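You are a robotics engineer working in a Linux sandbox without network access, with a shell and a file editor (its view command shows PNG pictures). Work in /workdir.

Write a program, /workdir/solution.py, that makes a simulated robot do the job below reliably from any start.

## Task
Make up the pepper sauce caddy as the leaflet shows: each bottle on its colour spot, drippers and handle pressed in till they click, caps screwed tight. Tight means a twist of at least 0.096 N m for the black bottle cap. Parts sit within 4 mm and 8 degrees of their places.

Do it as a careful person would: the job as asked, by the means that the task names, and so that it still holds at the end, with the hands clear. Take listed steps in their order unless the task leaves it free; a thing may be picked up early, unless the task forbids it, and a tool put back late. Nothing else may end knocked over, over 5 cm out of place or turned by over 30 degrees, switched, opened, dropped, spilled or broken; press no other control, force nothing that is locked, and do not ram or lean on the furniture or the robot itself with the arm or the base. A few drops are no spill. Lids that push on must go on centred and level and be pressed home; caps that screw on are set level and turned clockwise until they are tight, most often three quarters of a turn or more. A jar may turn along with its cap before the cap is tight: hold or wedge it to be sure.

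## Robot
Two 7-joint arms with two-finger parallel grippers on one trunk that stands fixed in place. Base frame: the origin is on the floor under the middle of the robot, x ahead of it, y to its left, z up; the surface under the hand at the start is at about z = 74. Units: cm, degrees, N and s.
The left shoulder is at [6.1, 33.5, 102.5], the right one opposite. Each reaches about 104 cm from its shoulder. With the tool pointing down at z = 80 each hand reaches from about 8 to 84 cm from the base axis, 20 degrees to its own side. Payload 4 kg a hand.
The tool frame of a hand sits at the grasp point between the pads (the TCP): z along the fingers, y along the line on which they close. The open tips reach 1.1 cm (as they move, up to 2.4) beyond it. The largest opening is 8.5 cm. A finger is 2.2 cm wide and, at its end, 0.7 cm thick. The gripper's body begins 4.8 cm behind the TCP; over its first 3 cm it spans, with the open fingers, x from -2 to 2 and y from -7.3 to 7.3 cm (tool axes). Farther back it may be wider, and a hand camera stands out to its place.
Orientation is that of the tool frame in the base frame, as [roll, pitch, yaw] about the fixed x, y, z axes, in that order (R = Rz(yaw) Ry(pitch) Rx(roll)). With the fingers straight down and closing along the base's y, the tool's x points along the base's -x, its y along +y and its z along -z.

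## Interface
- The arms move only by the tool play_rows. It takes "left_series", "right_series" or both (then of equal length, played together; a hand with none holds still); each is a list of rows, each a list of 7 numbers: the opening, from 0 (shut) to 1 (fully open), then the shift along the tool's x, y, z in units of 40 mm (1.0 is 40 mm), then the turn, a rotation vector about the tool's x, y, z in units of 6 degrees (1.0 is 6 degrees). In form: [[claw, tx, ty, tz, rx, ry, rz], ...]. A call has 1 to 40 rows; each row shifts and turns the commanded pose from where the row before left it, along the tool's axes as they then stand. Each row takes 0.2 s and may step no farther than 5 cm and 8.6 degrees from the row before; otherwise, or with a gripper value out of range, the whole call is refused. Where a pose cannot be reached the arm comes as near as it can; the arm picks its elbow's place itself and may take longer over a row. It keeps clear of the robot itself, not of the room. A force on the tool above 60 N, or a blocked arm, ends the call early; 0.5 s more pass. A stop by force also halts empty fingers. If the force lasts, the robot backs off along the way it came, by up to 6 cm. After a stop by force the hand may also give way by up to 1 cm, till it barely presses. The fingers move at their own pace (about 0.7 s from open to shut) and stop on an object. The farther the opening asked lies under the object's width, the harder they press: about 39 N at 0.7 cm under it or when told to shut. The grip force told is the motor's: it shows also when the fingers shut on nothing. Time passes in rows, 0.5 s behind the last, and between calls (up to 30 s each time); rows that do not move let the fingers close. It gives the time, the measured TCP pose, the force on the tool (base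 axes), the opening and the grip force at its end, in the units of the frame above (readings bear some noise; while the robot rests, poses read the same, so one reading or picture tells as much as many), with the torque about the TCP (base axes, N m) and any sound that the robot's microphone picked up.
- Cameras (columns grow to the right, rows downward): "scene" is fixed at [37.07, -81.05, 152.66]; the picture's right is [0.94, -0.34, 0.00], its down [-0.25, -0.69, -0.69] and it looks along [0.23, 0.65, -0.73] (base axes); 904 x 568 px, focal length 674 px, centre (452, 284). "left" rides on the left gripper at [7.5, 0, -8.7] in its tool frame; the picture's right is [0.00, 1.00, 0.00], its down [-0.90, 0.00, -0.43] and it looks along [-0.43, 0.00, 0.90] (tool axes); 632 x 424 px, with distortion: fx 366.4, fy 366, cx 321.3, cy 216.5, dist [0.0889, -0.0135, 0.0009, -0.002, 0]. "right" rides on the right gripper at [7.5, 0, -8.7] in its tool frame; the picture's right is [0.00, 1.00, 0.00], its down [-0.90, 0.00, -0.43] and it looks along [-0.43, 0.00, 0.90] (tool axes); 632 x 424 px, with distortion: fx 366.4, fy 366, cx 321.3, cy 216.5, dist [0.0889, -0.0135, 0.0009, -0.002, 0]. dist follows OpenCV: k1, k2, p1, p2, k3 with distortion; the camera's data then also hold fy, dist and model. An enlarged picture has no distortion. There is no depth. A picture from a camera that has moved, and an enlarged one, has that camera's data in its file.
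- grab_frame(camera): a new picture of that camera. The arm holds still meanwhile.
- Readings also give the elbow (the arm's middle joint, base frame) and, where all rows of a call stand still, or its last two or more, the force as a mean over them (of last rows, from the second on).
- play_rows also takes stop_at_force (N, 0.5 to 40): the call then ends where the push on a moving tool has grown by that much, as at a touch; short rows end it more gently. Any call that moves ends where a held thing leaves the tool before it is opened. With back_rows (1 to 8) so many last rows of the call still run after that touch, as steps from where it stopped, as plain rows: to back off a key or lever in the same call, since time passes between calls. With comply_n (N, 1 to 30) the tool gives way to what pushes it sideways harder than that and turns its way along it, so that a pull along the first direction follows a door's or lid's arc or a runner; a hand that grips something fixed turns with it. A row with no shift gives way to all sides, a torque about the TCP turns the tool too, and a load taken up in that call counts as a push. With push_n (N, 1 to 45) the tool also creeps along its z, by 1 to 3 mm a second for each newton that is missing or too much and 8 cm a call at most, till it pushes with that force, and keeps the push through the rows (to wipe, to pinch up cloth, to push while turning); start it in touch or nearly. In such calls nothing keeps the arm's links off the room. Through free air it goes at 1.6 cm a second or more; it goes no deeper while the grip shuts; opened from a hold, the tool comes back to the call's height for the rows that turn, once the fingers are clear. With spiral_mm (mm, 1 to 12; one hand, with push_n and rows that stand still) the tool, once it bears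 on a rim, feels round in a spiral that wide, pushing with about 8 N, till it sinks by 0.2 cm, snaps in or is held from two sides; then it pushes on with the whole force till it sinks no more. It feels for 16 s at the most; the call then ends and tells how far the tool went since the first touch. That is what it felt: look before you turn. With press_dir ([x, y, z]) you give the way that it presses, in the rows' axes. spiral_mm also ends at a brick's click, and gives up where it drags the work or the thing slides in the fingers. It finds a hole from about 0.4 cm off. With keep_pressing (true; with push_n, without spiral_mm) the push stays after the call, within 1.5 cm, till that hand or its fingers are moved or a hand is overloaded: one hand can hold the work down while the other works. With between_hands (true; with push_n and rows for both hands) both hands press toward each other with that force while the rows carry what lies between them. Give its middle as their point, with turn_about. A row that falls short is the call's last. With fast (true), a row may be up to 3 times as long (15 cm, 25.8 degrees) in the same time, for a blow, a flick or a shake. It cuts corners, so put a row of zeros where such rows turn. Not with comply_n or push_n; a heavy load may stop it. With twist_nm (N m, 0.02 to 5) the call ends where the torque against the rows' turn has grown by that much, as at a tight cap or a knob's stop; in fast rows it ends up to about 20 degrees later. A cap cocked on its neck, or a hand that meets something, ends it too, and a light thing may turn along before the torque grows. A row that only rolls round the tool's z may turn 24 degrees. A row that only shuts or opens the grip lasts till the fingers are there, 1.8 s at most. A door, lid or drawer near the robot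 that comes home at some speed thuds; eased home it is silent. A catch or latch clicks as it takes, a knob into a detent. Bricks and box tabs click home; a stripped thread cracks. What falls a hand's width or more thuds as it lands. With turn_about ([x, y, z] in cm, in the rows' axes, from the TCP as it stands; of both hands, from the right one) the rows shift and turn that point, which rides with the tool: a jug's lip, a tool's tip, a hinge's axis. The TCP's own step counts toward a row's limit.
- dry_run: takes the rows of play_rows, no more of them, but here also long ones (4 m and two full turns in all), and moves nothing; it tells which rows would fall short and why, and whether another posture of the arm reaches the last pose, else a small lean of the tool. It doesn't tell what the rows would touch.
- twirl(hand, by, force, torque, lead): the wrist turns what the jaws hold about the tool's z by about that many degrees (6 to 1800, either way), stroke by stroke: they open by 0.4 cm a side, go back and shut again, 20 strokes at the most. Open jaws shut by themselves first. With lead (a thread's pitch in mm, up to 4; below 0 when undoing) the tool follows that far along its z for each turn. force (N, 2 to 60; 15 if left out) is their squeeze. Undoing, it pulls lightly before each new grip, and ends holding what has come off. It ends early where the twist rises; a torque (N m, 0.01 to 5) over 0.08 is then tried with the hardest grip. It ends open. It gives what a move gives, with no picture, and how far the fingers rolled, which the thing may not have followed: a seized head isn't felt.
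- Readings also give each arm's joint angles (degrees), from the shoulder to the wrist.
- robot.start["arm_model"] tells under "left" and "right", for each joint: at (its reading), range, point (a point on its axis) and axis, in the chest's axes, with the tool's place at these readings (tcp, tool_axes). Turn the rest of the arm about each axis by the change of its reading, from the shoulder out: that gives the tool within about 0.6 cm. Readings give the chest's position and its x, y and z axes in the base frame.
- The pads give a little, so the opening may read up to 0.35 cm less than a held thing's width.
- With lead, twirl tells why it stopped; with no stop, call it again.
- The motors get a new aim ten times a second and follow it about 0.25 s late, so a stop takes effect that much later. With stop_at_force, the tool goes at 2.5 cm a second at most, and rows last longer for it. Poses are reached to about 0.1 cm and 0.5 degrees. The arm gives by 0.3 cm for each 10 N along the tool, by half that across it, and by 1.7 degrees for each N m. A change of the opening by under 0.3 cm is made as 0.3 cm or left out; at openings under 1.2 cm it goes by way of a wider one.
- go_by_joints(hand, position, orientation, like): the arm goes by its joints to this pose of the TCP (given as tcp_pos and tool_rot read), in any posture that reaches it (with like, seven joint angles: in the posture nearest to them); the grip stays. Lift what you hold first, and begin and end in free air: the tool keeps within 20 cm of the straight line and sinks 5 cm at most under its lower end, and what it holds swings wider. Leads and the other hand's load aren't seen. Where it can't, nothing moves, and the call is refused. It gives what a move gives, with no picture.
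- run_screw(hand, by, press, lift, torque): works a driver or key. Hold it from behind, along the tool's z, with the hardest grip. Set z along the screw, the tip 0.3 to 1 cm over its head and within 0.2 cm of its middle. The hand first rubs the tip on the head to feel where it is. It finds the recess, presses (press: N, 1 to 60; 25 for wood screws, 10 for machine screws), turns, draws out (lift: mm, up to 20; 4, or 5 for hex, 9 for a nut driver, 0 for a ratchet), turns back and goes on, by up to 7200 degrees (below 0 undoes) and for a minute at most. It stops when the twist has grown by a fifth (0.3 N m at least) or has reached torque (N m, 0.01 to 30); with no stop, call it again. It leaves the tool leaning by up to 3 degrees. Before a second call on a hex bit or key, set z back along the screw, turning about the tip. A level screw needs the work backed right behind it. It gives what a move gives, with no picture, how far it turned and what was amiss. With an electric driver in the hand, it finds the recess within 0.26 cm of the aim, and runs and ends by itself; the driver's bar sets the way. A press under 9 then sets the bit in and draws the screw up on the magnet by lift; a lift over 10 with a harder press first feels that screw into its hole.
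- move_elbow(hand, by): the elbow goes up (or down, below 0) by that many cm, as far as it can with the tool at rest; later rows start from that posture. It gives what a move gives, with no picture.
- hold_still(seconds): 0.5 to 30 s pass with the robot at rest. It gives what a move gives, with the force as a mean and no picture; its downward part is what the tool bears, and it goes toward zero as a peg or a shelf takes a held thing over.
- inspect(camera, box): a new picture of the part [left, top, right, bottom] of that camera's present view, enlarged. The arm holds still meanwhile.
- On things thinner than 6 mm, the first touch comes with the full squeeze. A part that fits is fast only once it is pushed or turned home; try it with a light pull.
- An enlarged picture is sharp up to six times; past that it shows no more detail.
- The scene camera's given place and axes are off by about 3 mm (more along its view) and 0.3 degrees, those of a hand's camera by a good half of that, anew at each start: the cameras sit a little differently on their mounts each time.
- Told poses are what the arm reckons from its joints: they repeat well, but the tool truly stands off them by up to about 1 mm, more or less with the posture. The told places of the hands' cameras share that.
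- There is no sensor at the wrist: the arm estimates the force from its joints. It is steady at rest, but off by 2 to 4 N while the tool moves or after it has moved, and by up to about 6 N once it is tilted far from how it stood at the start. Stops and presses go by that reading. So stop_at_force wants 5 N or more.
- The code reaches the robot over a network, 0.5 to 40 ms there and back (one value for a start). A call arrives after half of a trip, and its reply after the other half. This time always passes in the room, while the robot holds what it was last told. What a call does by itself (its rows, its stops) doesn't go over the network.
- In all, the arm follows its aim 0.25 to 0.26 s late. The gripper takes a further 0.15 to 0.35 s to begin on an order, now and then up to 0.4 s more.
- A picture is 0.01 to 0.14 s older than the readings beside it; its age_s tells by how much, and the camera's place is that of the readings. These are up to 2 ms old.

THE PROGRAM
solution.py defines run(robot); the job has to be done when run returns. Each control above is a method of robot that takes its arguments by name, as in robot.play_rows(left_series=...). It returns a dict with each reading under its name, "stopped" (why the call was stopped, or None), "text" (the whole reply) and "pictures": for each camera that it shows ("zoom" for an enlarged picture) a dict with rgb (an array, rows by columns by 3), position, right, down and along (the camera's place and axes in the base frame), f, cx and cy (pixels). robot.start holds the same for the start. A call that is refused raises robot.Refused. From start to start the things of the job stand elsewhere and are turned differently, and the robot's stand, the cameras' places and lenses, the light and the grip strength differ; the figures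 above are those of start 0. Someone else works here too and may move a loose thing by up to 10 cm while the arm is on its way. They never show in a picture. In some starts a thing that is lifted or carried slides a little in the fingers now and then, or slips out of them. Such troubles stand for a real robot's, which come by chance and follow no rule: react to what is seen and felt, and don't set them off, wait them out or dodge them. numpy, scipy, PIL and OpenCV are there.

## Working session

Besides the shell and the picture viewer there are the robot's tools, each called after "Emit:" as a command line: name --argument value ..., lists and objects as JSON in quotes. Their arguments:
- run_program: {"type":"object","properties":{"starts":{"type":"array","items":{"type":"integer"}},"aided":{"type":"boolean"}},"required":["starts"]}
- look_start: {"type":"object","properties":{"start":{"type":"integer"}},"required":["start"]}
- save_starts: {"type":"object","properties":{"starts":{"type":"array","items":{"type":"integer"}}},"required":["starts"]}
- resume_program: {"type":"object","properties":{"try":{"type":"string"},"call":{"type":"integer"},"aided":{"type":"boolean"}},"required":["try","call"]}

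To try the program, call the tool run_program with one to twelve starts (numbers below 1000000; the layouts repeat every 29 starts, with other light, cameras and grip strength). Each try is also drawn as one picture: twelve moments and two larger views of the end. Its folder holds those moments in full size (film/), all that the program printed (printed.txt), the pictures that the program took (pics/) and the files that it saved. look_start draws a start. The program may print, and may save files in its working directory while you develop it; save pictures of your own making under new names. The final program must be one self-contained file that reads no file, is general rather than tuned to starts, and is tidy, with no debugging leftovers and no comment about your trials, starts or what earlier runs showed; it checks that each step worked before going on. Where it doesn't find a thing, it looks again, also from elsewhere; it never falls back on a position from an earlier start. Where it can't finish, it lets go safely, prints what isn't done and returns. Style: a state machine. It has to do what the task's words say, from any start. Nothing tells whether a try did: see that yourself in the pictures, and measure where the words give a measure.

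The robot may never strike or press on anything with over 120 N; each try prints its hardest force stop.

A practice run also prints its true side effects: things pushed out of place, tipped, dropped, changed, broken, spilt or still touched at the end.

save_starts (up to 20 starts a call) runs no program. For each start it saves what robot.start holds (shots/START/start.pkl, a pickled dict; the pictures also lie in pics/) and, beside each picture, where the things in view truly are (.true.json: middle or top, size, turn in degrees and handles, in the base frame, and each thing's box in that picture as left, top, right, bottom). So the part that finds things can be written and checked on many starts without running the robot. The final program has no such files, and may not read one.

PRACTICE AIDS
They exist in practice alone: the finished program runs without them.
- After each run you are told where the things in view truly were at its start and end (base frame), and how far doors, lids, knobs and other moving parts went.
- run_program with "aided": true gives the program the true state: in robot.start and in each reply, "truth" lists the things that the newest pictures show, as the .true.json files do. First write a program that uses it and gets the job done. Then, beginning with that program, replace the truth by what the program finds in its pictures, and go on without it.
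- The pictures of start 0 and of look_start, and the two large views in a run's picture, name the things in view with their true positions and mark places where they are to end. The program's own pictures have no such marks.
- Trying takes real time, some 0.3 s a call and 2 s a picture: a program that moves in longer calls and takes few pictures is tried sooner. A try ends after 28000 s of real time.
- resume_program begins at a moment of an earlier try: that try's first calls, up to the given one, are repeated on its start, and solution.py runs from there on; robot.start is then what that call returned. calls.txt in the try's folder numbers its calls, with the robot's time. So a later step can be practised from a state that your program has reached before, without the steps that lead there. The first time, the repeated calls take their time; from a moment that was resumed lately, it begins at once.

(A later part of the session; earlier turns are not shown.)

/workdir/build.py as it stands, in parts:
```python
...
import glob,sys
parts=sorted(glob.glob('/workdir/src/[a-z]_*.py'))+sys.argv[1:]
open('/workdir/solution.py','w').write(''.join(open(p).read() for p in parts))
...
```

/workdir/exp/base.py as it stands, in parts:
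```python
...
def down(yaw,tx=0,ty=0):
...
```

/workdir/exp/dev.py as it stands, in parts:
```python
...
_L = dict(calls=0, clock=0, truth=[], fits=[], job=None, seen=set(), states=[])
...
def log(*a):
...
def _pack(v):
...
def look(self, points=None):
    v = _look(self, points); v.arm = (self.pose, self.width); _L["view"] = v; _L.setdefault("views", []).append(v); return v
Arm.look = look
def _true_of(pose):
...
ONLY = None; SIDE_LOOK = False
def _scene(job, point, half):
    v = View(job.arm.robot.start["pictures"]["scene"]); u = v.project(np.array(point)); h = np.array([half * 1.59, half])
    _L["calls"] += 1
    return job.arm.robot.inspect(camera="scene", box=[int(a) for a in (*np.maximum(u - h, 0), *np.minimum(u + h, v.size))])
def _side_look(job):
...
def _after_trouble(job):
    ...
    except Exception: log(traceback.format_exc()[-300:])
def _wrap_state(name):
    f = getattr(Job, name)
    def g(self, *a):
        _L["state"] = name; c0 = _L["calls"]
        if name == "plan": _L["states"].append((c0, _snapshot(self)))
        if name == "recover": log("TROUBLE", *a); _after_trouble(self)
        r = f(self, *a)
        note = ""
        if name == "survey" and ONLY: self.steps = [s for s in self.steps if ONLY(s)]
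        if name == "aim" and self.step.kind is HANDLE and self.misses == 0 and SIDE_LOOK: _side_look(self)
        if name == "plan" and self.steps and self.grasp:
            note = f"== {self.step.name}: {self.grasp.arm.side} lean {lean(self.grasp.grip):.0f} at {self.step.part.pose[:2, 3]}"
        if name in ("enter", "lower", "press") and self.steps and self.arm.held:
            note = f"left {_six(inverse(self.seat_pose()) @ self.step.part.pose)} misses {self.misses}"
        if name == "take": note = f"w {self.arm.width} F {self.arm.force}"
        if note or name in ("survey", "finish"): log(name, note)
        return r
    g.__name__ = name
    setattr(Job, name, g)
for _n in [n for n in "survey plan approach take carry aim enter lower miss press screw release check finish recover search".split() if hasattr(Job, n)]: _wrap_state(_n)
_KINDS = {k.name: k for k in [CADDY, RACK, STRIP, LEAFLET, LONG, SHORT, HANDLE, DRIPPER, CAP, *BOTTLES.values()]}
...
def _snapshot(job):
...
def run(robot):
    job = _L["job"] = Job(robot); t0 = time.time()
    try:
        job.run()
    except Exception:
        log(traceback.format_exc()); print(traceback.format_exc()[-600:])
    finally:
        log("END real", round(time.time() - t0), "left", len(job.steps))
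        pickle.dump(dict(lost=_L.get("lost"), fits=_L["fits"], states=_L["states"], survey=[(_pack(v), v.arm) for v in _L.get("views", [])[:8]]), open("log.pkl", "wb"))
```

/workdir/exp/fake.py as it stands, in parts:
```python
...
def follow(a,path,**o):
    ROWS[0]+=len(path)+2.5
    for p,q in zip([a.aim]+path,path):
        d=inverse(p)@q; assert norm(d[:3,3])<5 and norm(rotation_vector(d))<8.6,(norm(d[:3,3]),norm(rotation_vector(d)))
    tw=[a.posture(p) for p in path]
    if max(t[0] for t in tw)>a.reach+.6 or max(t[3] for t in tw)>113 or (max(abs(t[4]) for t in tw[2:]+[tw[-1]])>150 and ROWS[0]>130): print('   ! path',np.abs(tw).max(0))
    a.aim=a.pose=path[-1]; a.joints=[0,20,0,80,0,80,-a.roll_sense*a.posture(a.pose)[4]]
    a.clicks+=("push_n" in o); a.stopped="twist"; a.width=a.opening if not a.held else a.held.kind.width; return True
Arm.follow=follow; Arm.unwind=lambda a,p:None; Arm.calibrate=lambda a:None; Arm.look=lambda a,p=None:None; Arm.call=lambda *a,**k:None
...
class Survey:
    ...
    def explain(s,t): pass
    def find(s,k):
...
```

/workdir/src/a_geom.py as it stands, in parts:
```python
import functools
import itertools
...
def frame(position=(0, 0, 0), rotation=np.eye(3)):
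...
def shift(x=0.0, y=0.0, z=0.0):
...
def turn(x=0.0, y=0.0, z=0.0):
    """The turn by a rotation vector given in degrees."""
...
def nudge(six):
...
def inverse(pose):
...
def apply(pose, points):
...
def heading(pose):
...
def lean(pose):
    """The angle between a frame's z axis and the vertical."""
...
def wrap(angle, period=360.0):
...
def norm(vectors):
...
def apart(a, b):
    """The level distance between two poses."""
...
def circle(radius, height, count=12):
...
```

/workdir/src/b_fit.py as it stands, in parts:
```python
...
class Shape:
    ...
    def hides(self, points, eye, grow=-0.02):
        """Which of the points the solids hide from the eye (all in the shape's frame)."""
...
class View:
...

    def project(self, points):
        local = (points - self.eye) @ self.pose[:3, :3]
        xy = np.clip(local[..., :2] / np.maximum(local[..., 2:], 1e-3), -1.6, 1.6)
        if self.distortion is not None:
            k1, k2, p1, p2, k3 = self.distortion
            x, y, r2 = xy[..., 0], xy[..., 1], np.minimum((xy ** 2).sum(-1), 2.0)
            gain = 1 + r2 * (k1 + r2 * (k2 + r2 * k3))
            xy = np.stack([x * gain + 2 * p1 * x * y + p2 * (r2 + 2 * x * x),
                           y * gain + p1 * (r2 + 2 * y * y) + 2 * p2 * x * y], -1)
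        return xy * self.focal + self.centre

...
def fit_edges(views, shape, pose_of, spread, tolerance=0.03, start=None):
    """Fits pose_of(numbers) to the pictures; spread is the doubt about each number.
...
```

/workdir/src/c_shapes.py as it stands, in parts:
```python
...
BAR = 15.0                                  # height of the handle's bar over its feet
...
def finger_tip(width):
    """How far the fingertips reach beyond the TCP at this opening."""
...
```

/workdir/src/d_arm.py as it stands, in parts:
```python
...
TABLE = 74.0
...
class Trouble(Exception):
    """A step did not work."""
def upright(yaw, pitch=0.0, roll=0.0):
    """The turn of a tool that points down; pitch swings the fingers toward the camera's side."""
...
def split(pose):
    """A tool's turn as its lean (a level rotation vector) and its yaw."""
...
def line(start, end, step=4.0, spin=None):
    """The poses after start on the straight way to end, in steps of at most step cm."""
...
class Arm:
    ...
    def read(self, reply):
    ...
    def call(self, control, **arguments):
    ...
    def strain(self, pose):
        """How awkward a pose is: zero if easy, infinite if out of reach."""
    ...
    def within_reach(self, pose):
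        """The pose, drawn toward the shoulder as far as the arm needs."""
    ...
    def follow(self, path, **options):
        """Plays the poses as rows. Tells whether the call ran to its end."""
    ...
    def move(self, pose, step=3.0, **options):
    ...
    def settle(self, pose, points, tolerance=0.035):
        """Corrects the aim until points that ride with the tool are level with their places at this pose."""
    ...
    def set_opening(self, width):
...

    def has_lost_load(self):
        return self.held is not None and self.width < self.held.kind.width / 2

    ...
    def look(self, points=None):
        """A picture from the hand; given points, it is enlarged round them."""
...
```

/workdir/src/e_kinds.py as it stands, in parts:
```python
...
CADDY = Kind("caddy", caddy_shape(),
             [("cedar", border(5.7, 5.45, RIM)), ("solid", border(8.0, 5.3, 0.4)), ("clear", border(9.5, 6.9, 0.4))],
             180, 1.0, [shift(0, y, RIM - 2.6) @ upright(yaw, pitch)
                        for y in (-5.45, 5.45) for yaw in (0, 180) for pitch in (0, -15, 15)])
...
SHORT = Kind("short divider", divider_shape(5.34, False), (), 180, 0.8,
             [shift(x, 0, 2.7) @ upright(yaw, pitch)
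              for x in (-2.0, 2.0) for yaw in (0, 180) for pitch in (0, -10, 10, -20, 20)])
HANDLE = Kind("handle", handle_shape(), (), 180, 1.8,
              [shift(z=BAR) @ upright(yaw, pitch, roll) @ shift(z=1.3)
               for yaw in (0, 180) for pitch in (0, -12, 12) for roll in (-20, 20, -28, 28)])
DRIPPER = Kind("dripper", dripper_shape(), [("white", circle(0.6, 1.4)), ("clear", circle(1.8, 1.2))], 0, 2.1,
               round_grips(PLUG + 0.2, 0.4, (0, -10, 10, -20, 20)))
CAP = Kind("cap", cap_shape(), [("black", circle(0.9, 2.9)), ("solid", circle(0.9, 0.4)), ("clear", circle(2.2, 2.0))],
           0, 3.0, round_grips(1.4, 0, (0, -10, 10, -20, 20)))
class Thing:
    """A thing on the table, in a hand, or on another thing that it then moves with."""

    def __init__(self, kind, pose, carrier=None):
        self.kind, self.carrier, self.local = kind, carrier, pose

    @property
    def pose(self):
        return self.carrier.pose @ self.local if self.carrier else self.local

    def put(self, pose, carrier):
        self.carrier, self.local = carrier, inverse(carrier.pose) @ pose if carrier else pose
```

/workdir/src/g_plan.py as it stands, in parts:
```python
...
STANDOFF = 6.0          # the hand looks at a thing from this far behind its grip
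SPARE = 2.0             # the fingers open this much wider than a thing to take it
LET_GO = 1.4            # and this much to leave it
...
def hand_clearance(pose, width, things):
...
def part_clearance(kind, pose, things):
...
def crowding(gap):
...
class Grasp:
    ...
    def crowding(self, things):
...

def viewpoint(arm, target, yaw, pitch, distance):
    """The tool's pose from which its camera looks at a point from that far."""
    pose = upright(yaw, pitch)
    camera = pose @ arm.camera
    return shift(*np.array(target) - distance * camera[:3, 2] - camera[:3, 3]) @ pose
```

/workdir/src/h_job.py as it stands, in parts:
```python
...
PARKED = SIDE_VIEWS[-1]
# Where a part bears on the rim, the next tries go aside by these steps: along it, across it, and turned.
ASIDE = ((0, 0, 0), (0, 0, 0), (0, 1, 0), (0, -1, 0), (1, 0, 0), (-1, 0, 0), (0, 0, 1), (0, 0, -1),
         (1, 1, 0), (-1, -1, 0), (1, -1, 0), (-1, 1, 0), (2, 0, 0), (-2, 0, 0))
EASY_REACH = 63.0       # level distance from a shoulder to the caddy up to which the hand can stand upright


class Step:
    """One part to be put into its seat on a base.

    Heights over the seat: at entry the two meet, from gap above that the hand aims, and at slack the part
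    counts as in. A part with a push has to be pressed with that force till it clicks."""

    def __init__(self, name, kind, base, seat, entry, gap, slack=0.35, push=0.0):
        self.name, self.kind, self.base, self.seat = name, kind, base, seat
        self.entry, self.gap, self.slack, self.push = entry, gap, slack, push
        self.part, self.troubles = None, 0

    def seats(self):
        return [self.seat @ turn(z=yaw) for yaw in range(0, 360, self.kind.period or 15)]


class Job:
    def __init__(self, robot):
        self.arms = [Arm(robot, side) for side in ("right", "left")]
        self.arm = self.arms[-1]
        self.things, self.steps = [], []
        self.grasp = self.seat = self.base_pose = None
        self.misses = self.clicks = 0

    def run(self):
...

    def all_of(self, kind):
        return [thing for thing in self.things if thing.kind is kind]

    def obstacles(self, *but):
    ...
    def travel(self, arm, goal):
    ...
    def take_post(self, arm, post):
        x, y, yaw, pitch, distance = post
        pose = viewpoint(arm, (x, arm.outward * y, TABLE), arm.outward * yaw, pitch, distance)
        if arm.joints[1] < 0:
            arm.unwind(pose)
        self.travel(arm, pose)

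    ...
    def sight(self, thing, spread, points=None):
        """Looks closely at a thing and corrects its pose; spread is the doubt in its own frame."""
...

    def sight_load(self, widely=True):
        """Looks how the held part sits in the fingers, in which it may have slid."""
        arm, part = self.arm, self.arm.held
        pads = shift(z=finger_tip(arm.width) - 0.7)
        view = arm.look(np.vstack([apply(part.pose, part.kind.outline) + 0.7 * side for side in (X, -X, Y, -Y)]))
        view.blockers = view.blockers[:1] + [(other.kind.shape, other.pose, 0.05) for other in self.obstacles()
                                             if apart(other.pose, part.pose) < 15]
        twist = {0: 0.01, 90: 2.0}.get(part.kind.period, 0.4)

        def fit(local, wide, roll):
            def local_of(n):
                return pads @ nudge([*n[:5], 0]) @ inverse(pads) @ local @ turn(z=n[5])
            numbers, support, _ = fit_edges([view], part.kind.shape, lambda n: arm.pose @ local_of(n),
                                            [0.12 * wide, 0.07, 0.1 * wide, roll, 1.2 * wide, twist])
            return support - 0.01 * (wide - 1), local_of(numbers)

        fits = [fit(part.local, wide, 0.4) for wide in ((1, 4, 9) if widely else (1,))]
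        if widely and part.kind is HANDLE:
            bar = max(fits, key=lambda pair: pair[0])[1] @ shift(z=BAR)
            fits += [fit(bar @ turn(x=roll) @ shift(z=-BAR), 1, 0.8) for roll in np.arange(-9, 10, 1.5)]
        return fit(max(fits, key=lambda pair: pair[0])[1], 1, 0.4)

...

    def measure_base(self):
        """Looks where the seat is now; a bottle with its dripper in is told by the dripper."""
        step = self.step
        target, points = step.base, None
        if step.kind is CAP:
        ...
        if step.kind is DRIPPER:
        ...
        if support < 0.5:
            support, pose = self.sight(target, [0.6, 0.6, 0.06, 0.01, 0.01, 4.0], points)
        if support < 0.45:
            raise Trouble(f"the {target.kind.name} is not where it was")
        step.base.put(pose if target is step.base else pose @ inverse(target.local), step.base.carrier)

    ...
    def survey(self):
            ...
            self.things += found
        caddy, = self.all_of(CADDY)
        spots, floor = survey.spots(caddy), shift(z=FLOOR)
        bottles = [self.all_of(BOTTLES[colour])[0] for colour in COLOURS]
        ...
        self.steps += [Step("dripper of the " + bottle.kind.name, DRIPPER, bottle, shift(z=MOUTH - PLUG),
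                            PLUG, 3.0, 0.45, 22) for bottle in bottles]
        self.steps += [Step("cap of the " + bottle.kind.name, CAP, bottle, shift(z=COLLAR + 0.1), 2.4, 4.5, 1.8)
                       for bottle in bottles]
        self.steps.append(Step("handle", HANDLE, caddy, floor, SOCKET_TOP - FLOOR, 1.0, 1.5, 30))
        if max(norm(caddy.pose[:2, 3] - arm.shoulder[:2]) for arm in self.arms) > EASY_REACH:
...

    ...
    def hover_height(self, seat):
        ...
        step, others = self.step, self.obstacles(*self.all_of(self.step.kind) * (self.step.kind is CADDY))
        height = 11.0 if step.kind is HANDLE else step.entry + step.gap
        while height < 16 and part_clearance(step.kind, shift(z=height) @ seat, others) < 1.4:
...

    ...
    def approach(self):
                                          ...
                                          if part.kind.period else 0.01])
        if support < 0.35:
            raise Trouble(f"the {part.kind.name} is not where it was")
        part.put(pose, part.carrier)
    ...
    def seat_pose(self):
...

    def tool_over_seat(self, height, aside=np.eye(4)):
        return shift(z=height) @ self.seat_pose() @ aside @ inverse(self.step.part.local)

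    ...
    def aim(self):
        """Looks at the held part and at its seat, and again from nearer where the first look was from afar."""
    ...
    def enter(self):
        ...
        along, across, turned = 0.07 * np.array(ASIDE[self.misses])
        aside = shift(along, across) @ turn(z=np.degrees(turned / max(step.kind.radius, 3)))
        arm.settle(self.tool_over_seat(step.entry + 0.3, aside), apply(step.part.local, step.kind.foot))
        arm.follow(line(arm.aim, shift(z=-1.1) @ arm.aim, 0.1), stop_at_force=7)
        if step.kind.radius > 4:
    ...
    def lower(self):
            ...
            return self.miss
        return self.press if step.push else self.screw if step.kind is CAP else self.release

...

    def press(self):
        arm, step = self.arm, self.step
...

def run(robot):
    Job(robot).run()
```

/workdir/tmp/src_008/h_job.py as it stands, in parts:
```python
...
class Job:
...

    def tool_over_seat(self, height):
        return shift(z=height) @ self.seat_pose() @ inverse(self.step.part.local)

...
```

Emit:
resume_program --try "009_start9" --call 123 --aided true

```text
start 9: the program ran to its end; ended at 306 s after 25 calls; force stops 0; side effects: sauce cap3 is still touched; picture: runs/010_start9/film.png
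truly, at the start (base frame, cm): gift caddy middle [46.1, 17.2, 76.6], turned 79.0 degrees; long pale divider middle [63.3, 12.0, 76.6], turned -53.0 degrees; short dark divider middle [66.8, 14.8, 76.6], turned -53.0 degrees; red sauce bottle middle [55.3, 31.0, 79.6], turned 159.0 degrees; yellow sauce bottle middle [82.9, 20.4, 79.6], turned -153.0 degrees; green sauce bottle middle [83.6, 3.7, 79.6], turned -72.0 degrees; brown sauce bottle middle [44.9, 44.3, 79.6], turned 101.0 degrees; white dripper middle [76.0, -8.5, 75.0], turned -74.0 degrees; black bottle cap middle [73.1, -14.9, 75.6], turned -92.0 degrees; white dripper middle [68.4, -3.7, 75.0], turned -45.0 degrees; black bottle cap middle [79.8, -16.3, 75.6], turned 99.0 degrees; white dripper middle [75.6, -29.5, 75.0], turned 33.0 degrees; black bottle cap middle [57.9, -38.8, 75.6], turned 4.0 degrees; white dripper middle [70.1, -42.2, 75.0], turned 163.0 degrees; black bottle cap middle [56.5, -8.9, 75.6], turned 35.0 degrees; caddy handle middle [70.4, 17.5, 82.3], turned -53.0 degrees
truly, at the end (base frame, cm): gift caddy middle [42.2, 10.0, 76.6], turned 47.0 degrees; long pale divider middle [42.2, 9.9, 77.0], turned -133.0 degrees; short dark divider middle [42.1, 9.9, 77.0], turned -43.0 degrees; red sauce bottle middle [55.3, 31.0, 79.6], turned 159.0 degrees; yellow sauce bottle middle [82.9, 20.4, 79.6], turned -153.0 degrees; green sauce bottle middle [83.6, 3.7, 79.6], turned -72.0 degrees; brown sauce bottle middle [42.0, 13.7, 80.4], turned 38.0 degrees; white dripper middle [76.0, -8.5, 75.0], turned -74.0 degrees; black bottle cap middle [73.1, -14.9, 75.6], turned -92.0 degrees; black bottle cap middle [79.8, -16.3, 75.6], turned 99.0 degrees; white dripper middle [75.6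, -29.5, 75.0], turned 33.0 degrees; black bottle cap middle [57.9, -38.8, 75.6], turned 4.0 degrees; white dripper middle [70.1, -42.2, 75.0], turned 163.0 degrees; black bottle cap middle [42.0, 13.7, 86.0], turned 25.0 degrees; caddy handle middle [70.5, 17.6, 82.3], turned -52.0 degrees; divider rack middle [67.0, 14.9, 75.2], turned -52.0 degrees
start y49.1 z88.50 Fz -1.5 Tz -0.08 cad 49.0 bot 48.0 cap 35.0 86.6  []
twirl y109.0 z88.25 Fz -1.4 Tz -0.05 cad 49.0 bot 42.0 cap 96.0 86.4  ['fingers rolled: 300.0']
twirl y168.7 z87.98 Fz 0.1 Tz -0.17 cad 49.0 bot 42.0 cap 156.0 86.1  ['fingers rolled: 300.0']
twirl y-69.5 z87.92 Fz -1.4 Tz -0.02 cad 48.0 bot 44.0 cap 37.0 86.0 the twist at the wrist rose to the torque asked for ['fingers rolled: 106.0']
shut y-69.5 z87.92 Fz -1.3 Tz -0.02 cad 48.0 bot 44.0 cap 37.0 86.0  []
push y-69.6 z87.91 Fz 15.8 Tz -0.07 cad 48.0 bot 44.0 cap 37.0 86.0  []
tw0.10 y-70.3 z87.92 Fz -2.4 Tz -0.07 cad 48.0 bot 43.0 cap 37.0 86.0 stopped in row 5 (left hand): the torque grew by the amount asked; the []
tw0.10 y-70.6 z87.94 Fz -2.1 Tz -0.05 cad 48.0 bot 43.0 cap 36.0 86.0 stopped in row 5 (left hand): the torque grew by the amount asked; the []
tw0.15 y-72.8 z87.94 Fz -0.7 Tz -0.16 cad 48.0 bot 42.0 cap 34.0 86.0 stopped in row 6 (left hand): the torque grew by the amount asked; the []
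tw0.15 y-73.8 z87.94 Fz -0.1 Tz -0.14 cad 48.0 bot 43.0 cap 33.0 86.0 stopped in row 6 (left hand): the torque grew by the amount asked; the []
down y-73.8 z87.93 Fz 8.2 Tz -0.15 cad 48.0 bot 43.0 cap 33.0 86.0  []
step y-76.3 z87.93 Fz 7.9 Tz 0.07 cad 48.0 bot 42.0 cap 31.0 86.0  []
step y-79.2 z87.93 Fz 8.0 Tz 0.14 cad 48.0 bot 41.0 cap 28.0 86.0  []
step y-81.7 z87.92 Fz 8.0 Tz 0.47 cad 47.0 bot 39.0 cap 25.0 86.0  []
step y-85.1 z87.89 Fz 7.5 Tz 0.24 cad 47.0 bot 38.0 cap 25.0 86.0  []
step y-88.0 z87.83 Fz 5.7 Tz 0.39 cad 47.0 bot 38.0 cap 25.0 86.0  []
step y-91.4 z87.81 Fz 6.8 Tz 0.31 cad 47.0 bot 38.0 cap 25.0 86.0  []
step y-93.9 z87.79 Fz 5.7 Tz 0.3 cad 47.0 bot 38.0 cap 25.0 86.0  []
step y-97.5 z87.78 Fz 5.7 Tz 0.17 cad 47.0 bot 38.0 cap 25.0 86.0  []
step y-100.5 z87.75 Fz 6.7 Tz 0.34 cad 47.0 bot 38.0 cap 25.0 86.0  []
step y-103.2 z87.76 Fz 4.4 Tz 0.05 cad 47.0 bot 38.0 cap 25.0 86.0  []
step y-106.1 z87.76 Fz 3.7 Tz 0.2 cad 47.0 bot 38.0 cap 25.0 86.0  []
step y-109.3 z87.75 Fz 4.1 Tz 0.26 cad 47.0 bot 38.0 cap 25.0 86.0  []
```

```bash
cd /workdir && cat > exp/ed.py <<'E'
def sub(f,a,b,n=1):
    s=open(f).read(); assert s.count(a)>=1,(f,a); open(f,'w').write(s.replace(a,b) if n==0 else s.replace(a,b,n))
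def between(f,a,b,new):
    s=open(f).read(); i=s.index(a); j=s.index(b,i) if b else len(s); open(f,'w').write(s[:i]+new+s[j:])
A,B,C,D,K,F,G,J=['/workdir/src/'+n for n in 'a_geom.py b_fit.py c_shapes.py d_arm.py e_kinds.py f_find.py g_plan.py h_job.py'.split()]
DEV='/workdir/exp/dev.py'
E
python3 - <<'E'
exec(open('/workdir/exp/ed.py').read())
sub(K,'''             [shift(x, 0, 2.7) @ upright(yaw, pitch)
              for x in (-2.0, 2.0) for yaw in (0, 180) for pitch in (0, -10, 10, -20, 20)])''','''             [turn(z=yaw) @ shift(2.0, 0, 2.7) @ upright(0, pitch)
              for yaw in (0, 180) for pitch in (0, -10, 10, -20, 20)])''')
sub(D,'self.width < self.held.kind.width / 2','self.width < self.held.kind.width - 0.45')
sub(D,'''    def has_lost_load(''','''    def push_down(self, force, path=None, **options):
        """Presses straight down, standing still or along a path."""
        path = [self.aim] * 7 + (path or [])
        return self.follow(path, push_n=float(force), press_dir=(-Z @ self.pose[:3, :3]).tolist(), **options)

    def has_lost_load(''')
sub(B,'''    def project(self, points):''','''    def seen_from(self, pose):
        """The same view with its poses given in another frame."""
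        view, back = copy.copy(self), inverse(pose)
        view.pose = back @ self.pose
        view.blockers = [(shape, back @ at, grow) for shape, at, grow in self.blockers]
        return view

    def project(self, points):''')
sub(A,'import functools','import copy\nimport functools')
sub(K,'''    def put(self''','''    def rests_on(self, other):
        """Whether this is the other thing or is carried by it."""
        return self is other or isinstance(self.carrier, Thing) and self.carrier.rests_on(other)

    def put(self''')
open(G,'a').write('''

def lookouts(arm, point, things, count):
    """Poses from which the hand's camera sees a place on the table from different sides."""
    def cost(pose):
        room = hand_clearance(pose, arm.opening, things)
        if arm.held:
            room = min(room, part_clearance(arm.held.kind, pose @ arm.held.local, things))
        eye = (pose @ arm.camera)[:3, 3]
        hidden = [t.kind.shape.hides(apply(inverse(t.pose), point + circle(3, 0.5)), apply(inverse(t.pose), eye))
                  for t in things]
        return arm.strain(pose) + crowding(room - 2) + 4 * np.any(hidden, 0).mean()

    turns = [turn(z=yaw) @ frame(rotation=arm.aim[:3, :3]) if arm.held else upright(yaw, pitch)
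             for yaw in range(0, 360, 20) for pitch in ((0,) if arm.held else (0, 15, 30))]
    poses = [viewpoint(arm, point, pose, distance) for pose in turns for distance in (36, 44)]
    costs, sights = np.array([cost(p) for p in poses]), np.array([(p @ arm.camera)[:3, 2] for p in poses])
    for _ in range(count):
        best = costs.argmin()
        if costs[best] < np.inf:
            yield poses[best]
        costs += 6 * np.exp(-(norm(sights - sights[best]) / 0.4) ** 2)
''')
sub(G,'''def viewpoint(arm, target, yaw, pitch, distance):
    """The tool's pose from which its camera looks at a point from that far."""
    pose = upright(yaw, pitch)
''','''def viewpoint(arm, target, pose, distance):
    """The tool's pose, turned as given, from which its camera looks at a point from that far."""
''')
sub(J,'arm.outward * yaw, pitch, distance)','upright(arm.outward * yaw, pitch), distance)')
between(J,'# Where a part bears','EASY_REACH','''# Where a part bears on the rim, the next tries go aside by these steps: toward the camera, across, and turned.
ASIDE = ((0, 0, 0), (0, 0, 0), (1, 0, 0), (-1, 0, 0), (0, 1, 0), (0, -1, 0), (0, 0, 1), (0, 0, -1),
         (2, 0, 0), (-2, 0, 0), (1, 1, 0), (-1, -1, 0), (1, -1, 0), (-1, 1, 0))
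TIGHT = 0.22            # N m: well over what a tight cap needs, as the arm's reading is rough
''')
between(J,'    def sight_load(self','    def measure_base','''    def view_of_load(self):
        """A picture of the held part, with all poses in the tool's frame."""
        arm, part = self.arm, self.arm.held
        view = arm.look(np.vstack([apply(part.pose, part.kind.outline) + 0.7 * side for side in (X, -X, Y, -Y)]))
        view.blockers = view.blockers[:1] + [(other.kind.shape, other.pose, 0.05) for other in self.obstacles()
                                             if apart(other.pose, part.pose) < 15]
        return view.seen_from(arm.pose)

    def sight_load(self, widely=True):
        """Looks how the held part sits in the fingers, in which it may have slid.

        The handle's posts are faint against the caddy, so it is looked at from several heights on the way down."""
        arm, part = self.arm, self.arm.held
        views, pads = [self.view_of_load()], shift(z=finger_tip(arm.width) - 0.7)
        twist = {0: 0.01, 90: 2.0}.get(part.kind.period, 0.4)

        def fit(local, wide, roll):
            def local_of(n):
                return pads @ nudge([*n[:5], 0]) @ inverse(pads) @ local @ turn(z=n[5])
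            spread = [0.12 * wide, 0.07, 0.1 * wide, roll, 1.2 * wide, twist]
            numbers, support, _ = fit_edges(views, part.kind.shape, local_of, spread)
            return support - 0.01 * (wide - 1), local_of(numbers)

        fits = [fit(part.local, 1, 0.4)]
        if widely and part.kind is HANDLE:
            for _ in range(2):
                arm.move(shift(z=-2.5) @ arm.aim)
                views.append(self.view_of_load())
            fits = [fit(part.local @ shift(z=BAR) @ turn(x=roll) @ shift(z=-BAR), wide, 0.8)
                    for roll in np.arange(-9, 10, 1.5) for wide in (1, 3)]
        if widely:
            fits += [fit(best_of(fits), wide, 0.4) for wide in (4, 9)]
        return fit(best_of(fits), 1, 0.4)

    def measure_load(self, widely=True):
        support, local = self.sight_load(widely)
        if support < 0.4:
            raise Trouble(f"the {self.arm.held.kind.name} is not plain to see in the fingers")
        self.arm.held.local = local

''')
open(B,'a').write('''

def best_of(fits):
    """Of several (support, pose), the pose that the pictures bear out best."""
    return max(fits, key=lambda fit: fit[0])[1]
''')
sub(J,'height = 11.0 if','height = 13.0 if')
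sub(J,'''            raise Trouble(f"the {target.kind.name} is not where it was")''','''            raise Missing(self.caddy)''')
sub(J,'''        if support < 0.35:
            raise Trouble(f"the {part.kind.name} is not where it was")''','''        if support < 0.45:
            raise Missing(part)''')
sub(J,'''class Step:''','''class Missing(Trouble):
    def __init__(self, thing):
        super().__init__(f"the {thing.kind.name} is not where it was")
        self.thing = thing


class Step:''')
sub(J,'''    def all_of(self''','''    @property
    def caddy(self):
        return self.all_of(CADDY)[0]

    def all_of(self''')
sub(J,'''        caddy, = self.all_of(CADDY)
''','''        caddy = self.caddy
''')
sub(J,'''        return shift(z=height) @ self.seat_pose() @ aside @ inverse(self.step.part.local)''','''        return shift(z=height) @ self.seat_pose() @ inverse(self.step.part.local)''')
sub(J,'def tool_over_seat(self, height, aside=np.eye(4)):','def tool_over_seat(self, height):')
between(J,'''        aside = shift(along, across)''','''        arm.follow(line(arm.aim, shift(z=-1.1)''','''        pivot = shift(*self.seat_pose()[:3, 3]) @ turn(z=heading(arm.aim))
        aside = pivot @ shift(along, across) @ turn(z=np.degrees(turned / max(step.kind.radius, 3))) @ inverse(pivot)
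        arm.settle(aside @ self.tool_over_seat(step.entry + 0.3), apply(step.part.local, step.kind.foot))
''')
sub(J,'''        return self.press if step.push else self.screw if step.kind is CAP else self.release''','''        return {DRIPPER: self.press, HANDLE: self.push_home, CAP: self.screw}.get(step.kind, self.release)''')
between(J,'    def press(self)','def run(robot)','''    def let_go(self):
        """Leaves the part in its seat."""
        self.step.part.put(self.seat_pose(), self.step.base)
        self.arm.held = None
        self.arm.set_opening(self.step.kind.width + LET_GO)

    def press(self):
        """Presses the held part in till it clicks."""
        for force in (22, 30):
            self.arm.push_down(force)
            if self.arm.clicks > self.clicks:
                return self.release
        return self.push_home

    def push_home(self):
        """Lets go of the part and presses on its top with shut fingers till it clicks."""
        arm, step = self.arm, self.step
        self.let_go()
        arm.move(arm.aim @ shift(z=-4.5), 1.5)
        arm.set_opening(0)
        yaw, top = split(arm.aim)[1], step.kind.height + (0.3 if step.kind is HANDLE else 0)
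        for along in (0, -5.5, 5.5) if step.kind is HANDLE else (0,):
            point = shift(*apply(step.part.pose, (along, 0, top)))
            pose = min((point @ upright(yaw, pitch, roll) @ shift(z=-finger_tip(1.1))
                        for pitch in (0, -10, 10) for roll in (0, -10, 10)), key=lambda p: arm.strain(p) + lean(p) / 5)
            arm.move(shift(z=1.5) @ pose, 2.0)
            arm.follow(line(arm.aim, shift(z=-0.5) @ pose, 0.25), stop_at_force=8)
            arm.push_down(42)
            arm.move(shift(z=1.5) @ pose, 1.0)
        if arm.clicks == self.clicks:
            self.undone.append(f"the {step.name} did not click")
        arm.opening = 5.0
        self.travel(arm, self.seat_pose() @ self.grasp.grip @ shift(z=-STANDOFF))
        return self.check

    def screw(self):
        """Lets the cap settle on its thread, takes it with the hand upright, and runs it down to its seat."""
        arm, cap = self.arm, self.step.part
        self.let_go()
        arm.move(shift(*cap.pose[:3, 3] + 1.7 * Z) @ upright(split(arm.pose)[1]) @ shift(z=-finger_tip(CAP.width)), 1)
        return self.run_down

    def run_down(self):
        arm = self.arm
        arm.call("twirl", hand=arm.side, by=900, force=20, torque=0.06, lead=2.5)
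        arm.aim, arm.opening = arm.pose, arm.width
        return self.tighten

    def tighten(self):
        """Turns the bottle back square in its cell, then tightens the cap while bearing down, which holds
        bottle and caddy still."""
        arm = self.arm
        arm.set_opening(CAP.width - 0.8)
        arm.follow([arm.aim @ turn(z=-angle) for angle in (2, 4, 6)])
        for _ in range(2):
            if arm.push_down(20, [arm.aim @ turn(z=angle) for angle in range(1, 26)], twist_nm=TIGHT):
                self.misses += 1
                arm.set_opening(CAP.width + LET_GO)
                if self.misses < len(ASIDE) + 2:
                    self.misses = max(self.misses, len(ASIDE))
                    return self.run_down
                self.undone.append(f"the {self.step.name} did not come tight")
                break
        return self.release

    def release(self):
        self.let_go()
        self.arm.move(self.arm.aim @ shift(z=-STANDOFF), 1.5)
        return self.check

    def check(self):
        step = self.step
        support, pose = self.sight(step.part, [0.12, 0.12, 0.15, 0.5, 0.5, 1.0])
        if support < 0.4 or norm(pose[:3, 3] - step.part.pose[:3, 3]) > 0.6:
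            raise Trouble(f"the {step.kind.name} does not sit in its place")
        self.steps.pop(0)
        return self.plan

    def finish(self):
        self.take_post(self.arm, PARKED)
        for line_ in self.undone:
            print("Not done:", line_)

    def recover(self, trouble):
        arm = self.arm
        print("Trouble:", trouble)
        if not self.steps or not self.step.part:
            return None
        self.step.troubles += 1
        if self.step.troubles > 3:
            return None
        self.lost = trouble.thing if isinstance(trouble, Missing) else self.step.part
        if arm.held and not arm.has_lost_load():
            return self.search if self.lost is not arm.held else None
        if arm.held:
            arm.held.put(arm.held.pose, None)
            arm.held = None
        return self.back_off

    def back_off(self):
        arm = self.arm
        arm.aim = arm.pose
        arm.set_opening(self.step.kind.width + SPARE)
        arm.move(arm.within_reach(arm.aim @ shift(z=-STANDOFF)), 1.5)
        return self.search

    def search(self):
        """Looks from several sides for a thing that was moved or has fallen."""
        arm, lost = self.arm, self.lost
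        others = [thing for thing in self.obstacles() if not thing.rests_on(lost)]
        views = []
        for pose in lookouts(arm, np.array([*lost.pose[:2, 3], TABLE]), others, 3):
            self.travel(arm, pose)
            views.append(arm.look())
        survey = Survey(views)
        for thing in others:
            survey.explain(thing)
        pose = survey.find(lost.kind)
        if pose is None:
            raise Missing(lost)
        if lost.kind is CADDY:
            pose = pose @ turn(z=180 * round(wrap(heading(lost.pose) - heading(pose)) / 180))
        lost.put(pose, None)
        return self.carry if arm.held else self.plan


''')
sub(J,'self.things, self.steps = [], []','self.things, self.steps, self.undone = [], [], []')
sub(J,'self.grasp = self.seat = self.base_pose = None','self.grasp = self.seat = self.lost = None')
sub(J,'''PLUG, 3.0, 0.45, 22)''','''PLUG, 3.0, 0.45)''')
sub(J,'''1.0, 1.5, 30))''','''1.0, 0.6))''')
sub(J,'''    counts as in. A part with a push has to be pressed with that force till it clicks."""''','''    counts as in."""''')
sub(J,', slack=0.35, push=0.0):',', slack=0.35):')
sub(J,'self.entry, self.gap, self.slack, self.push = entry, gap, slack, push','self.entry, self.gap, self.slack = entry, gap, slack')
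between(DEV,'def _scene(','def _wrap_state(name):','''class _Stop(Exception): pass
_Survey_init = Survey.__init__
def _si(self, views):
    _L.setdefault("surveys", []).append(dict(views=[(_pack(v), getattr(v, "arm", (None, 8.5))) for v in views], truth=_L["truth"], state=_snapshot(_L["job"]),
        lost=None if _L["job"].lost is None else _L["job"].things.index(_L["job"].lost), call=_L["calls"]))
    _Survey_init(self, views)
Survey.__init__ = _si
''')
sub(DEV,'''log("TROUBLE", *a); _after_trouble(self)''','''log("TROUBLE", *a)''')
sub(DEV,'''        if name == "aim" and self.step.kind is HANDLE and self.misses == 0 and SIDE_LOOK: _side_look(self)
''','''        if name == "search": note = f"found {self.lost.kind.name} at {self.lost.pose[:3, 3]} lean {lean(self.lost.pose):.0f} " + _true_of(self.lost.pose)
        if name == "tighten":
            b = self.step.base.pose; g = lambda n: min([t for t in _L["truth"] if n in t["name"]] or [dict(yaw=0, centre=[0, 0, 0])], key=lambda t: norm(t["centre"][:2] - b[:2, 3]))
            note = f"caddy {g('gift')['yaw']} bottle-caddy {wrap(g('sauce')['yaw'] - g('gift')['yaw'], 90)} cap-bottle {wrap(g('cap')['yaw'] - g('sauce')['yaw'])} z {g('cap')['centre'][2]}"
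''')
sub(DEV,'''        r = f(self, *a)
''','''        if name == "tighten":
            b = self.step.base.pose; g = lambda n: min([t for t in _L["truth"] if n in t["name"]] or [dict(yaw=0, centre=[0, 0, 0])], key=lambda t: norm(t["centre"][:2] - b[:2, 3]))
            log(f"before caddy {g('gift')['yaw']} bottle-caddy {wrap(g('sauce')['yaw'] - g('gift')['yaw'], 90)} cap-bottle {wrap(g('cap')['yaw'] - g('sauce')['yaw'])}")
        r = f(self, *a)
''')
sub(DEV,'press screw release','press push_home screw run_down tighten back_off release')
sub(DEV,'''dict(lost=_L.get("lost"), fits=_L["fits"], states=_L["states"], survey=[(_pack(v), v.arm) for v in _L.get("views", [])[:8]])''','''dict(surveys=_L.get("surveys"), fits=_L["fits"], states=_L["states"])''')
sub(DEV,'''; _L.setdefault("views", []).append(v); return v''','''; return v''')
sub('/workdir/exp/fake.py','''a.stopped="twist";''','''a.stopped=None;''')
sub('/workdir/exp/fake.py','''a.held.kind.width; return True''','''a.held.kind.width; return "twist_nm" not in o''')
E
python3 build.py exp/dev.py && (for s in "0 1 2 3" "4 5 6 7" "9 11 12 13" "8 10 14"; do timeout 500 python3 exp/fake.py $s | sed -E 's/ (lon|bro|gre|yel|red|dri|cap):[^ ]*//g' | cut -c1-200 & done; wait)
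```

```text
Trouble: no clear grip on the dripper
8 cad:r0/0.0/0.0->[36. 12.] sho:l10/0.6/2.2 rows 269s cpu 10
10 sho:l0/0.2/2.2 han:l20/2.0/0.0 rows 488s cpu 12
14 sho:l10/1.3/2.2 han:l20/1.9/0.0 rows 486s cpu 11
4 sho:l0/0.4/2.2 han:l20/1.8/0.0 rows 478s cpu 14
5 cad:l15/1.1/0.0->[44. -8.] sho:l0/0.2/2.2 han:l20/2.6/0.0 rows 496s cpu 13
6 cad:l0/0.0/0.0->[46. -6.] sho:l10/0.5/2.2 han:l20/1.8/0.0 rows 485s cpu 9
Trouble: no clear grip on the short divider
7 rows 59s cpu 0
0 cad:l0/0.0/0.0->[ 42. -10.] sho:l0/0.1/2.2 han:l20/2.2/0.0 rows 498s cpu 11
1 cad:l0/0.0/0.0->[46. -6.] sho:l0/1.0/2.2 han:l20/2.0/0.0 rows 501s cpu 12
2 cad:l0/0.5/0.0->[42. -6.] sho:l10/2.2/2.2 han:l20/1.8/0.0 rows 491s cpu 11
3 cad:l0/0.0/0.0->[54.  2.] sho:l0/0.7/2.2 han:l23/2.5/0.0 rows 488s cpu 7
9 cad:l0/0.0/0.0->[42. 10.] sho:l0/0.0/2.2 han:l20/1.8/0.0 rows 508s cpu 12
11 sho:l10/1.4/2.2 han:l20/1.8/0.0 rows 472s cpu 11
12 sho:r10/0.8/2.2 han:l20/1.8/0.0 rows 502s cpu 13
13 sho:l10/0.6/2.2 han:l20/1.8/0.0 rows 489s cpu 6
```

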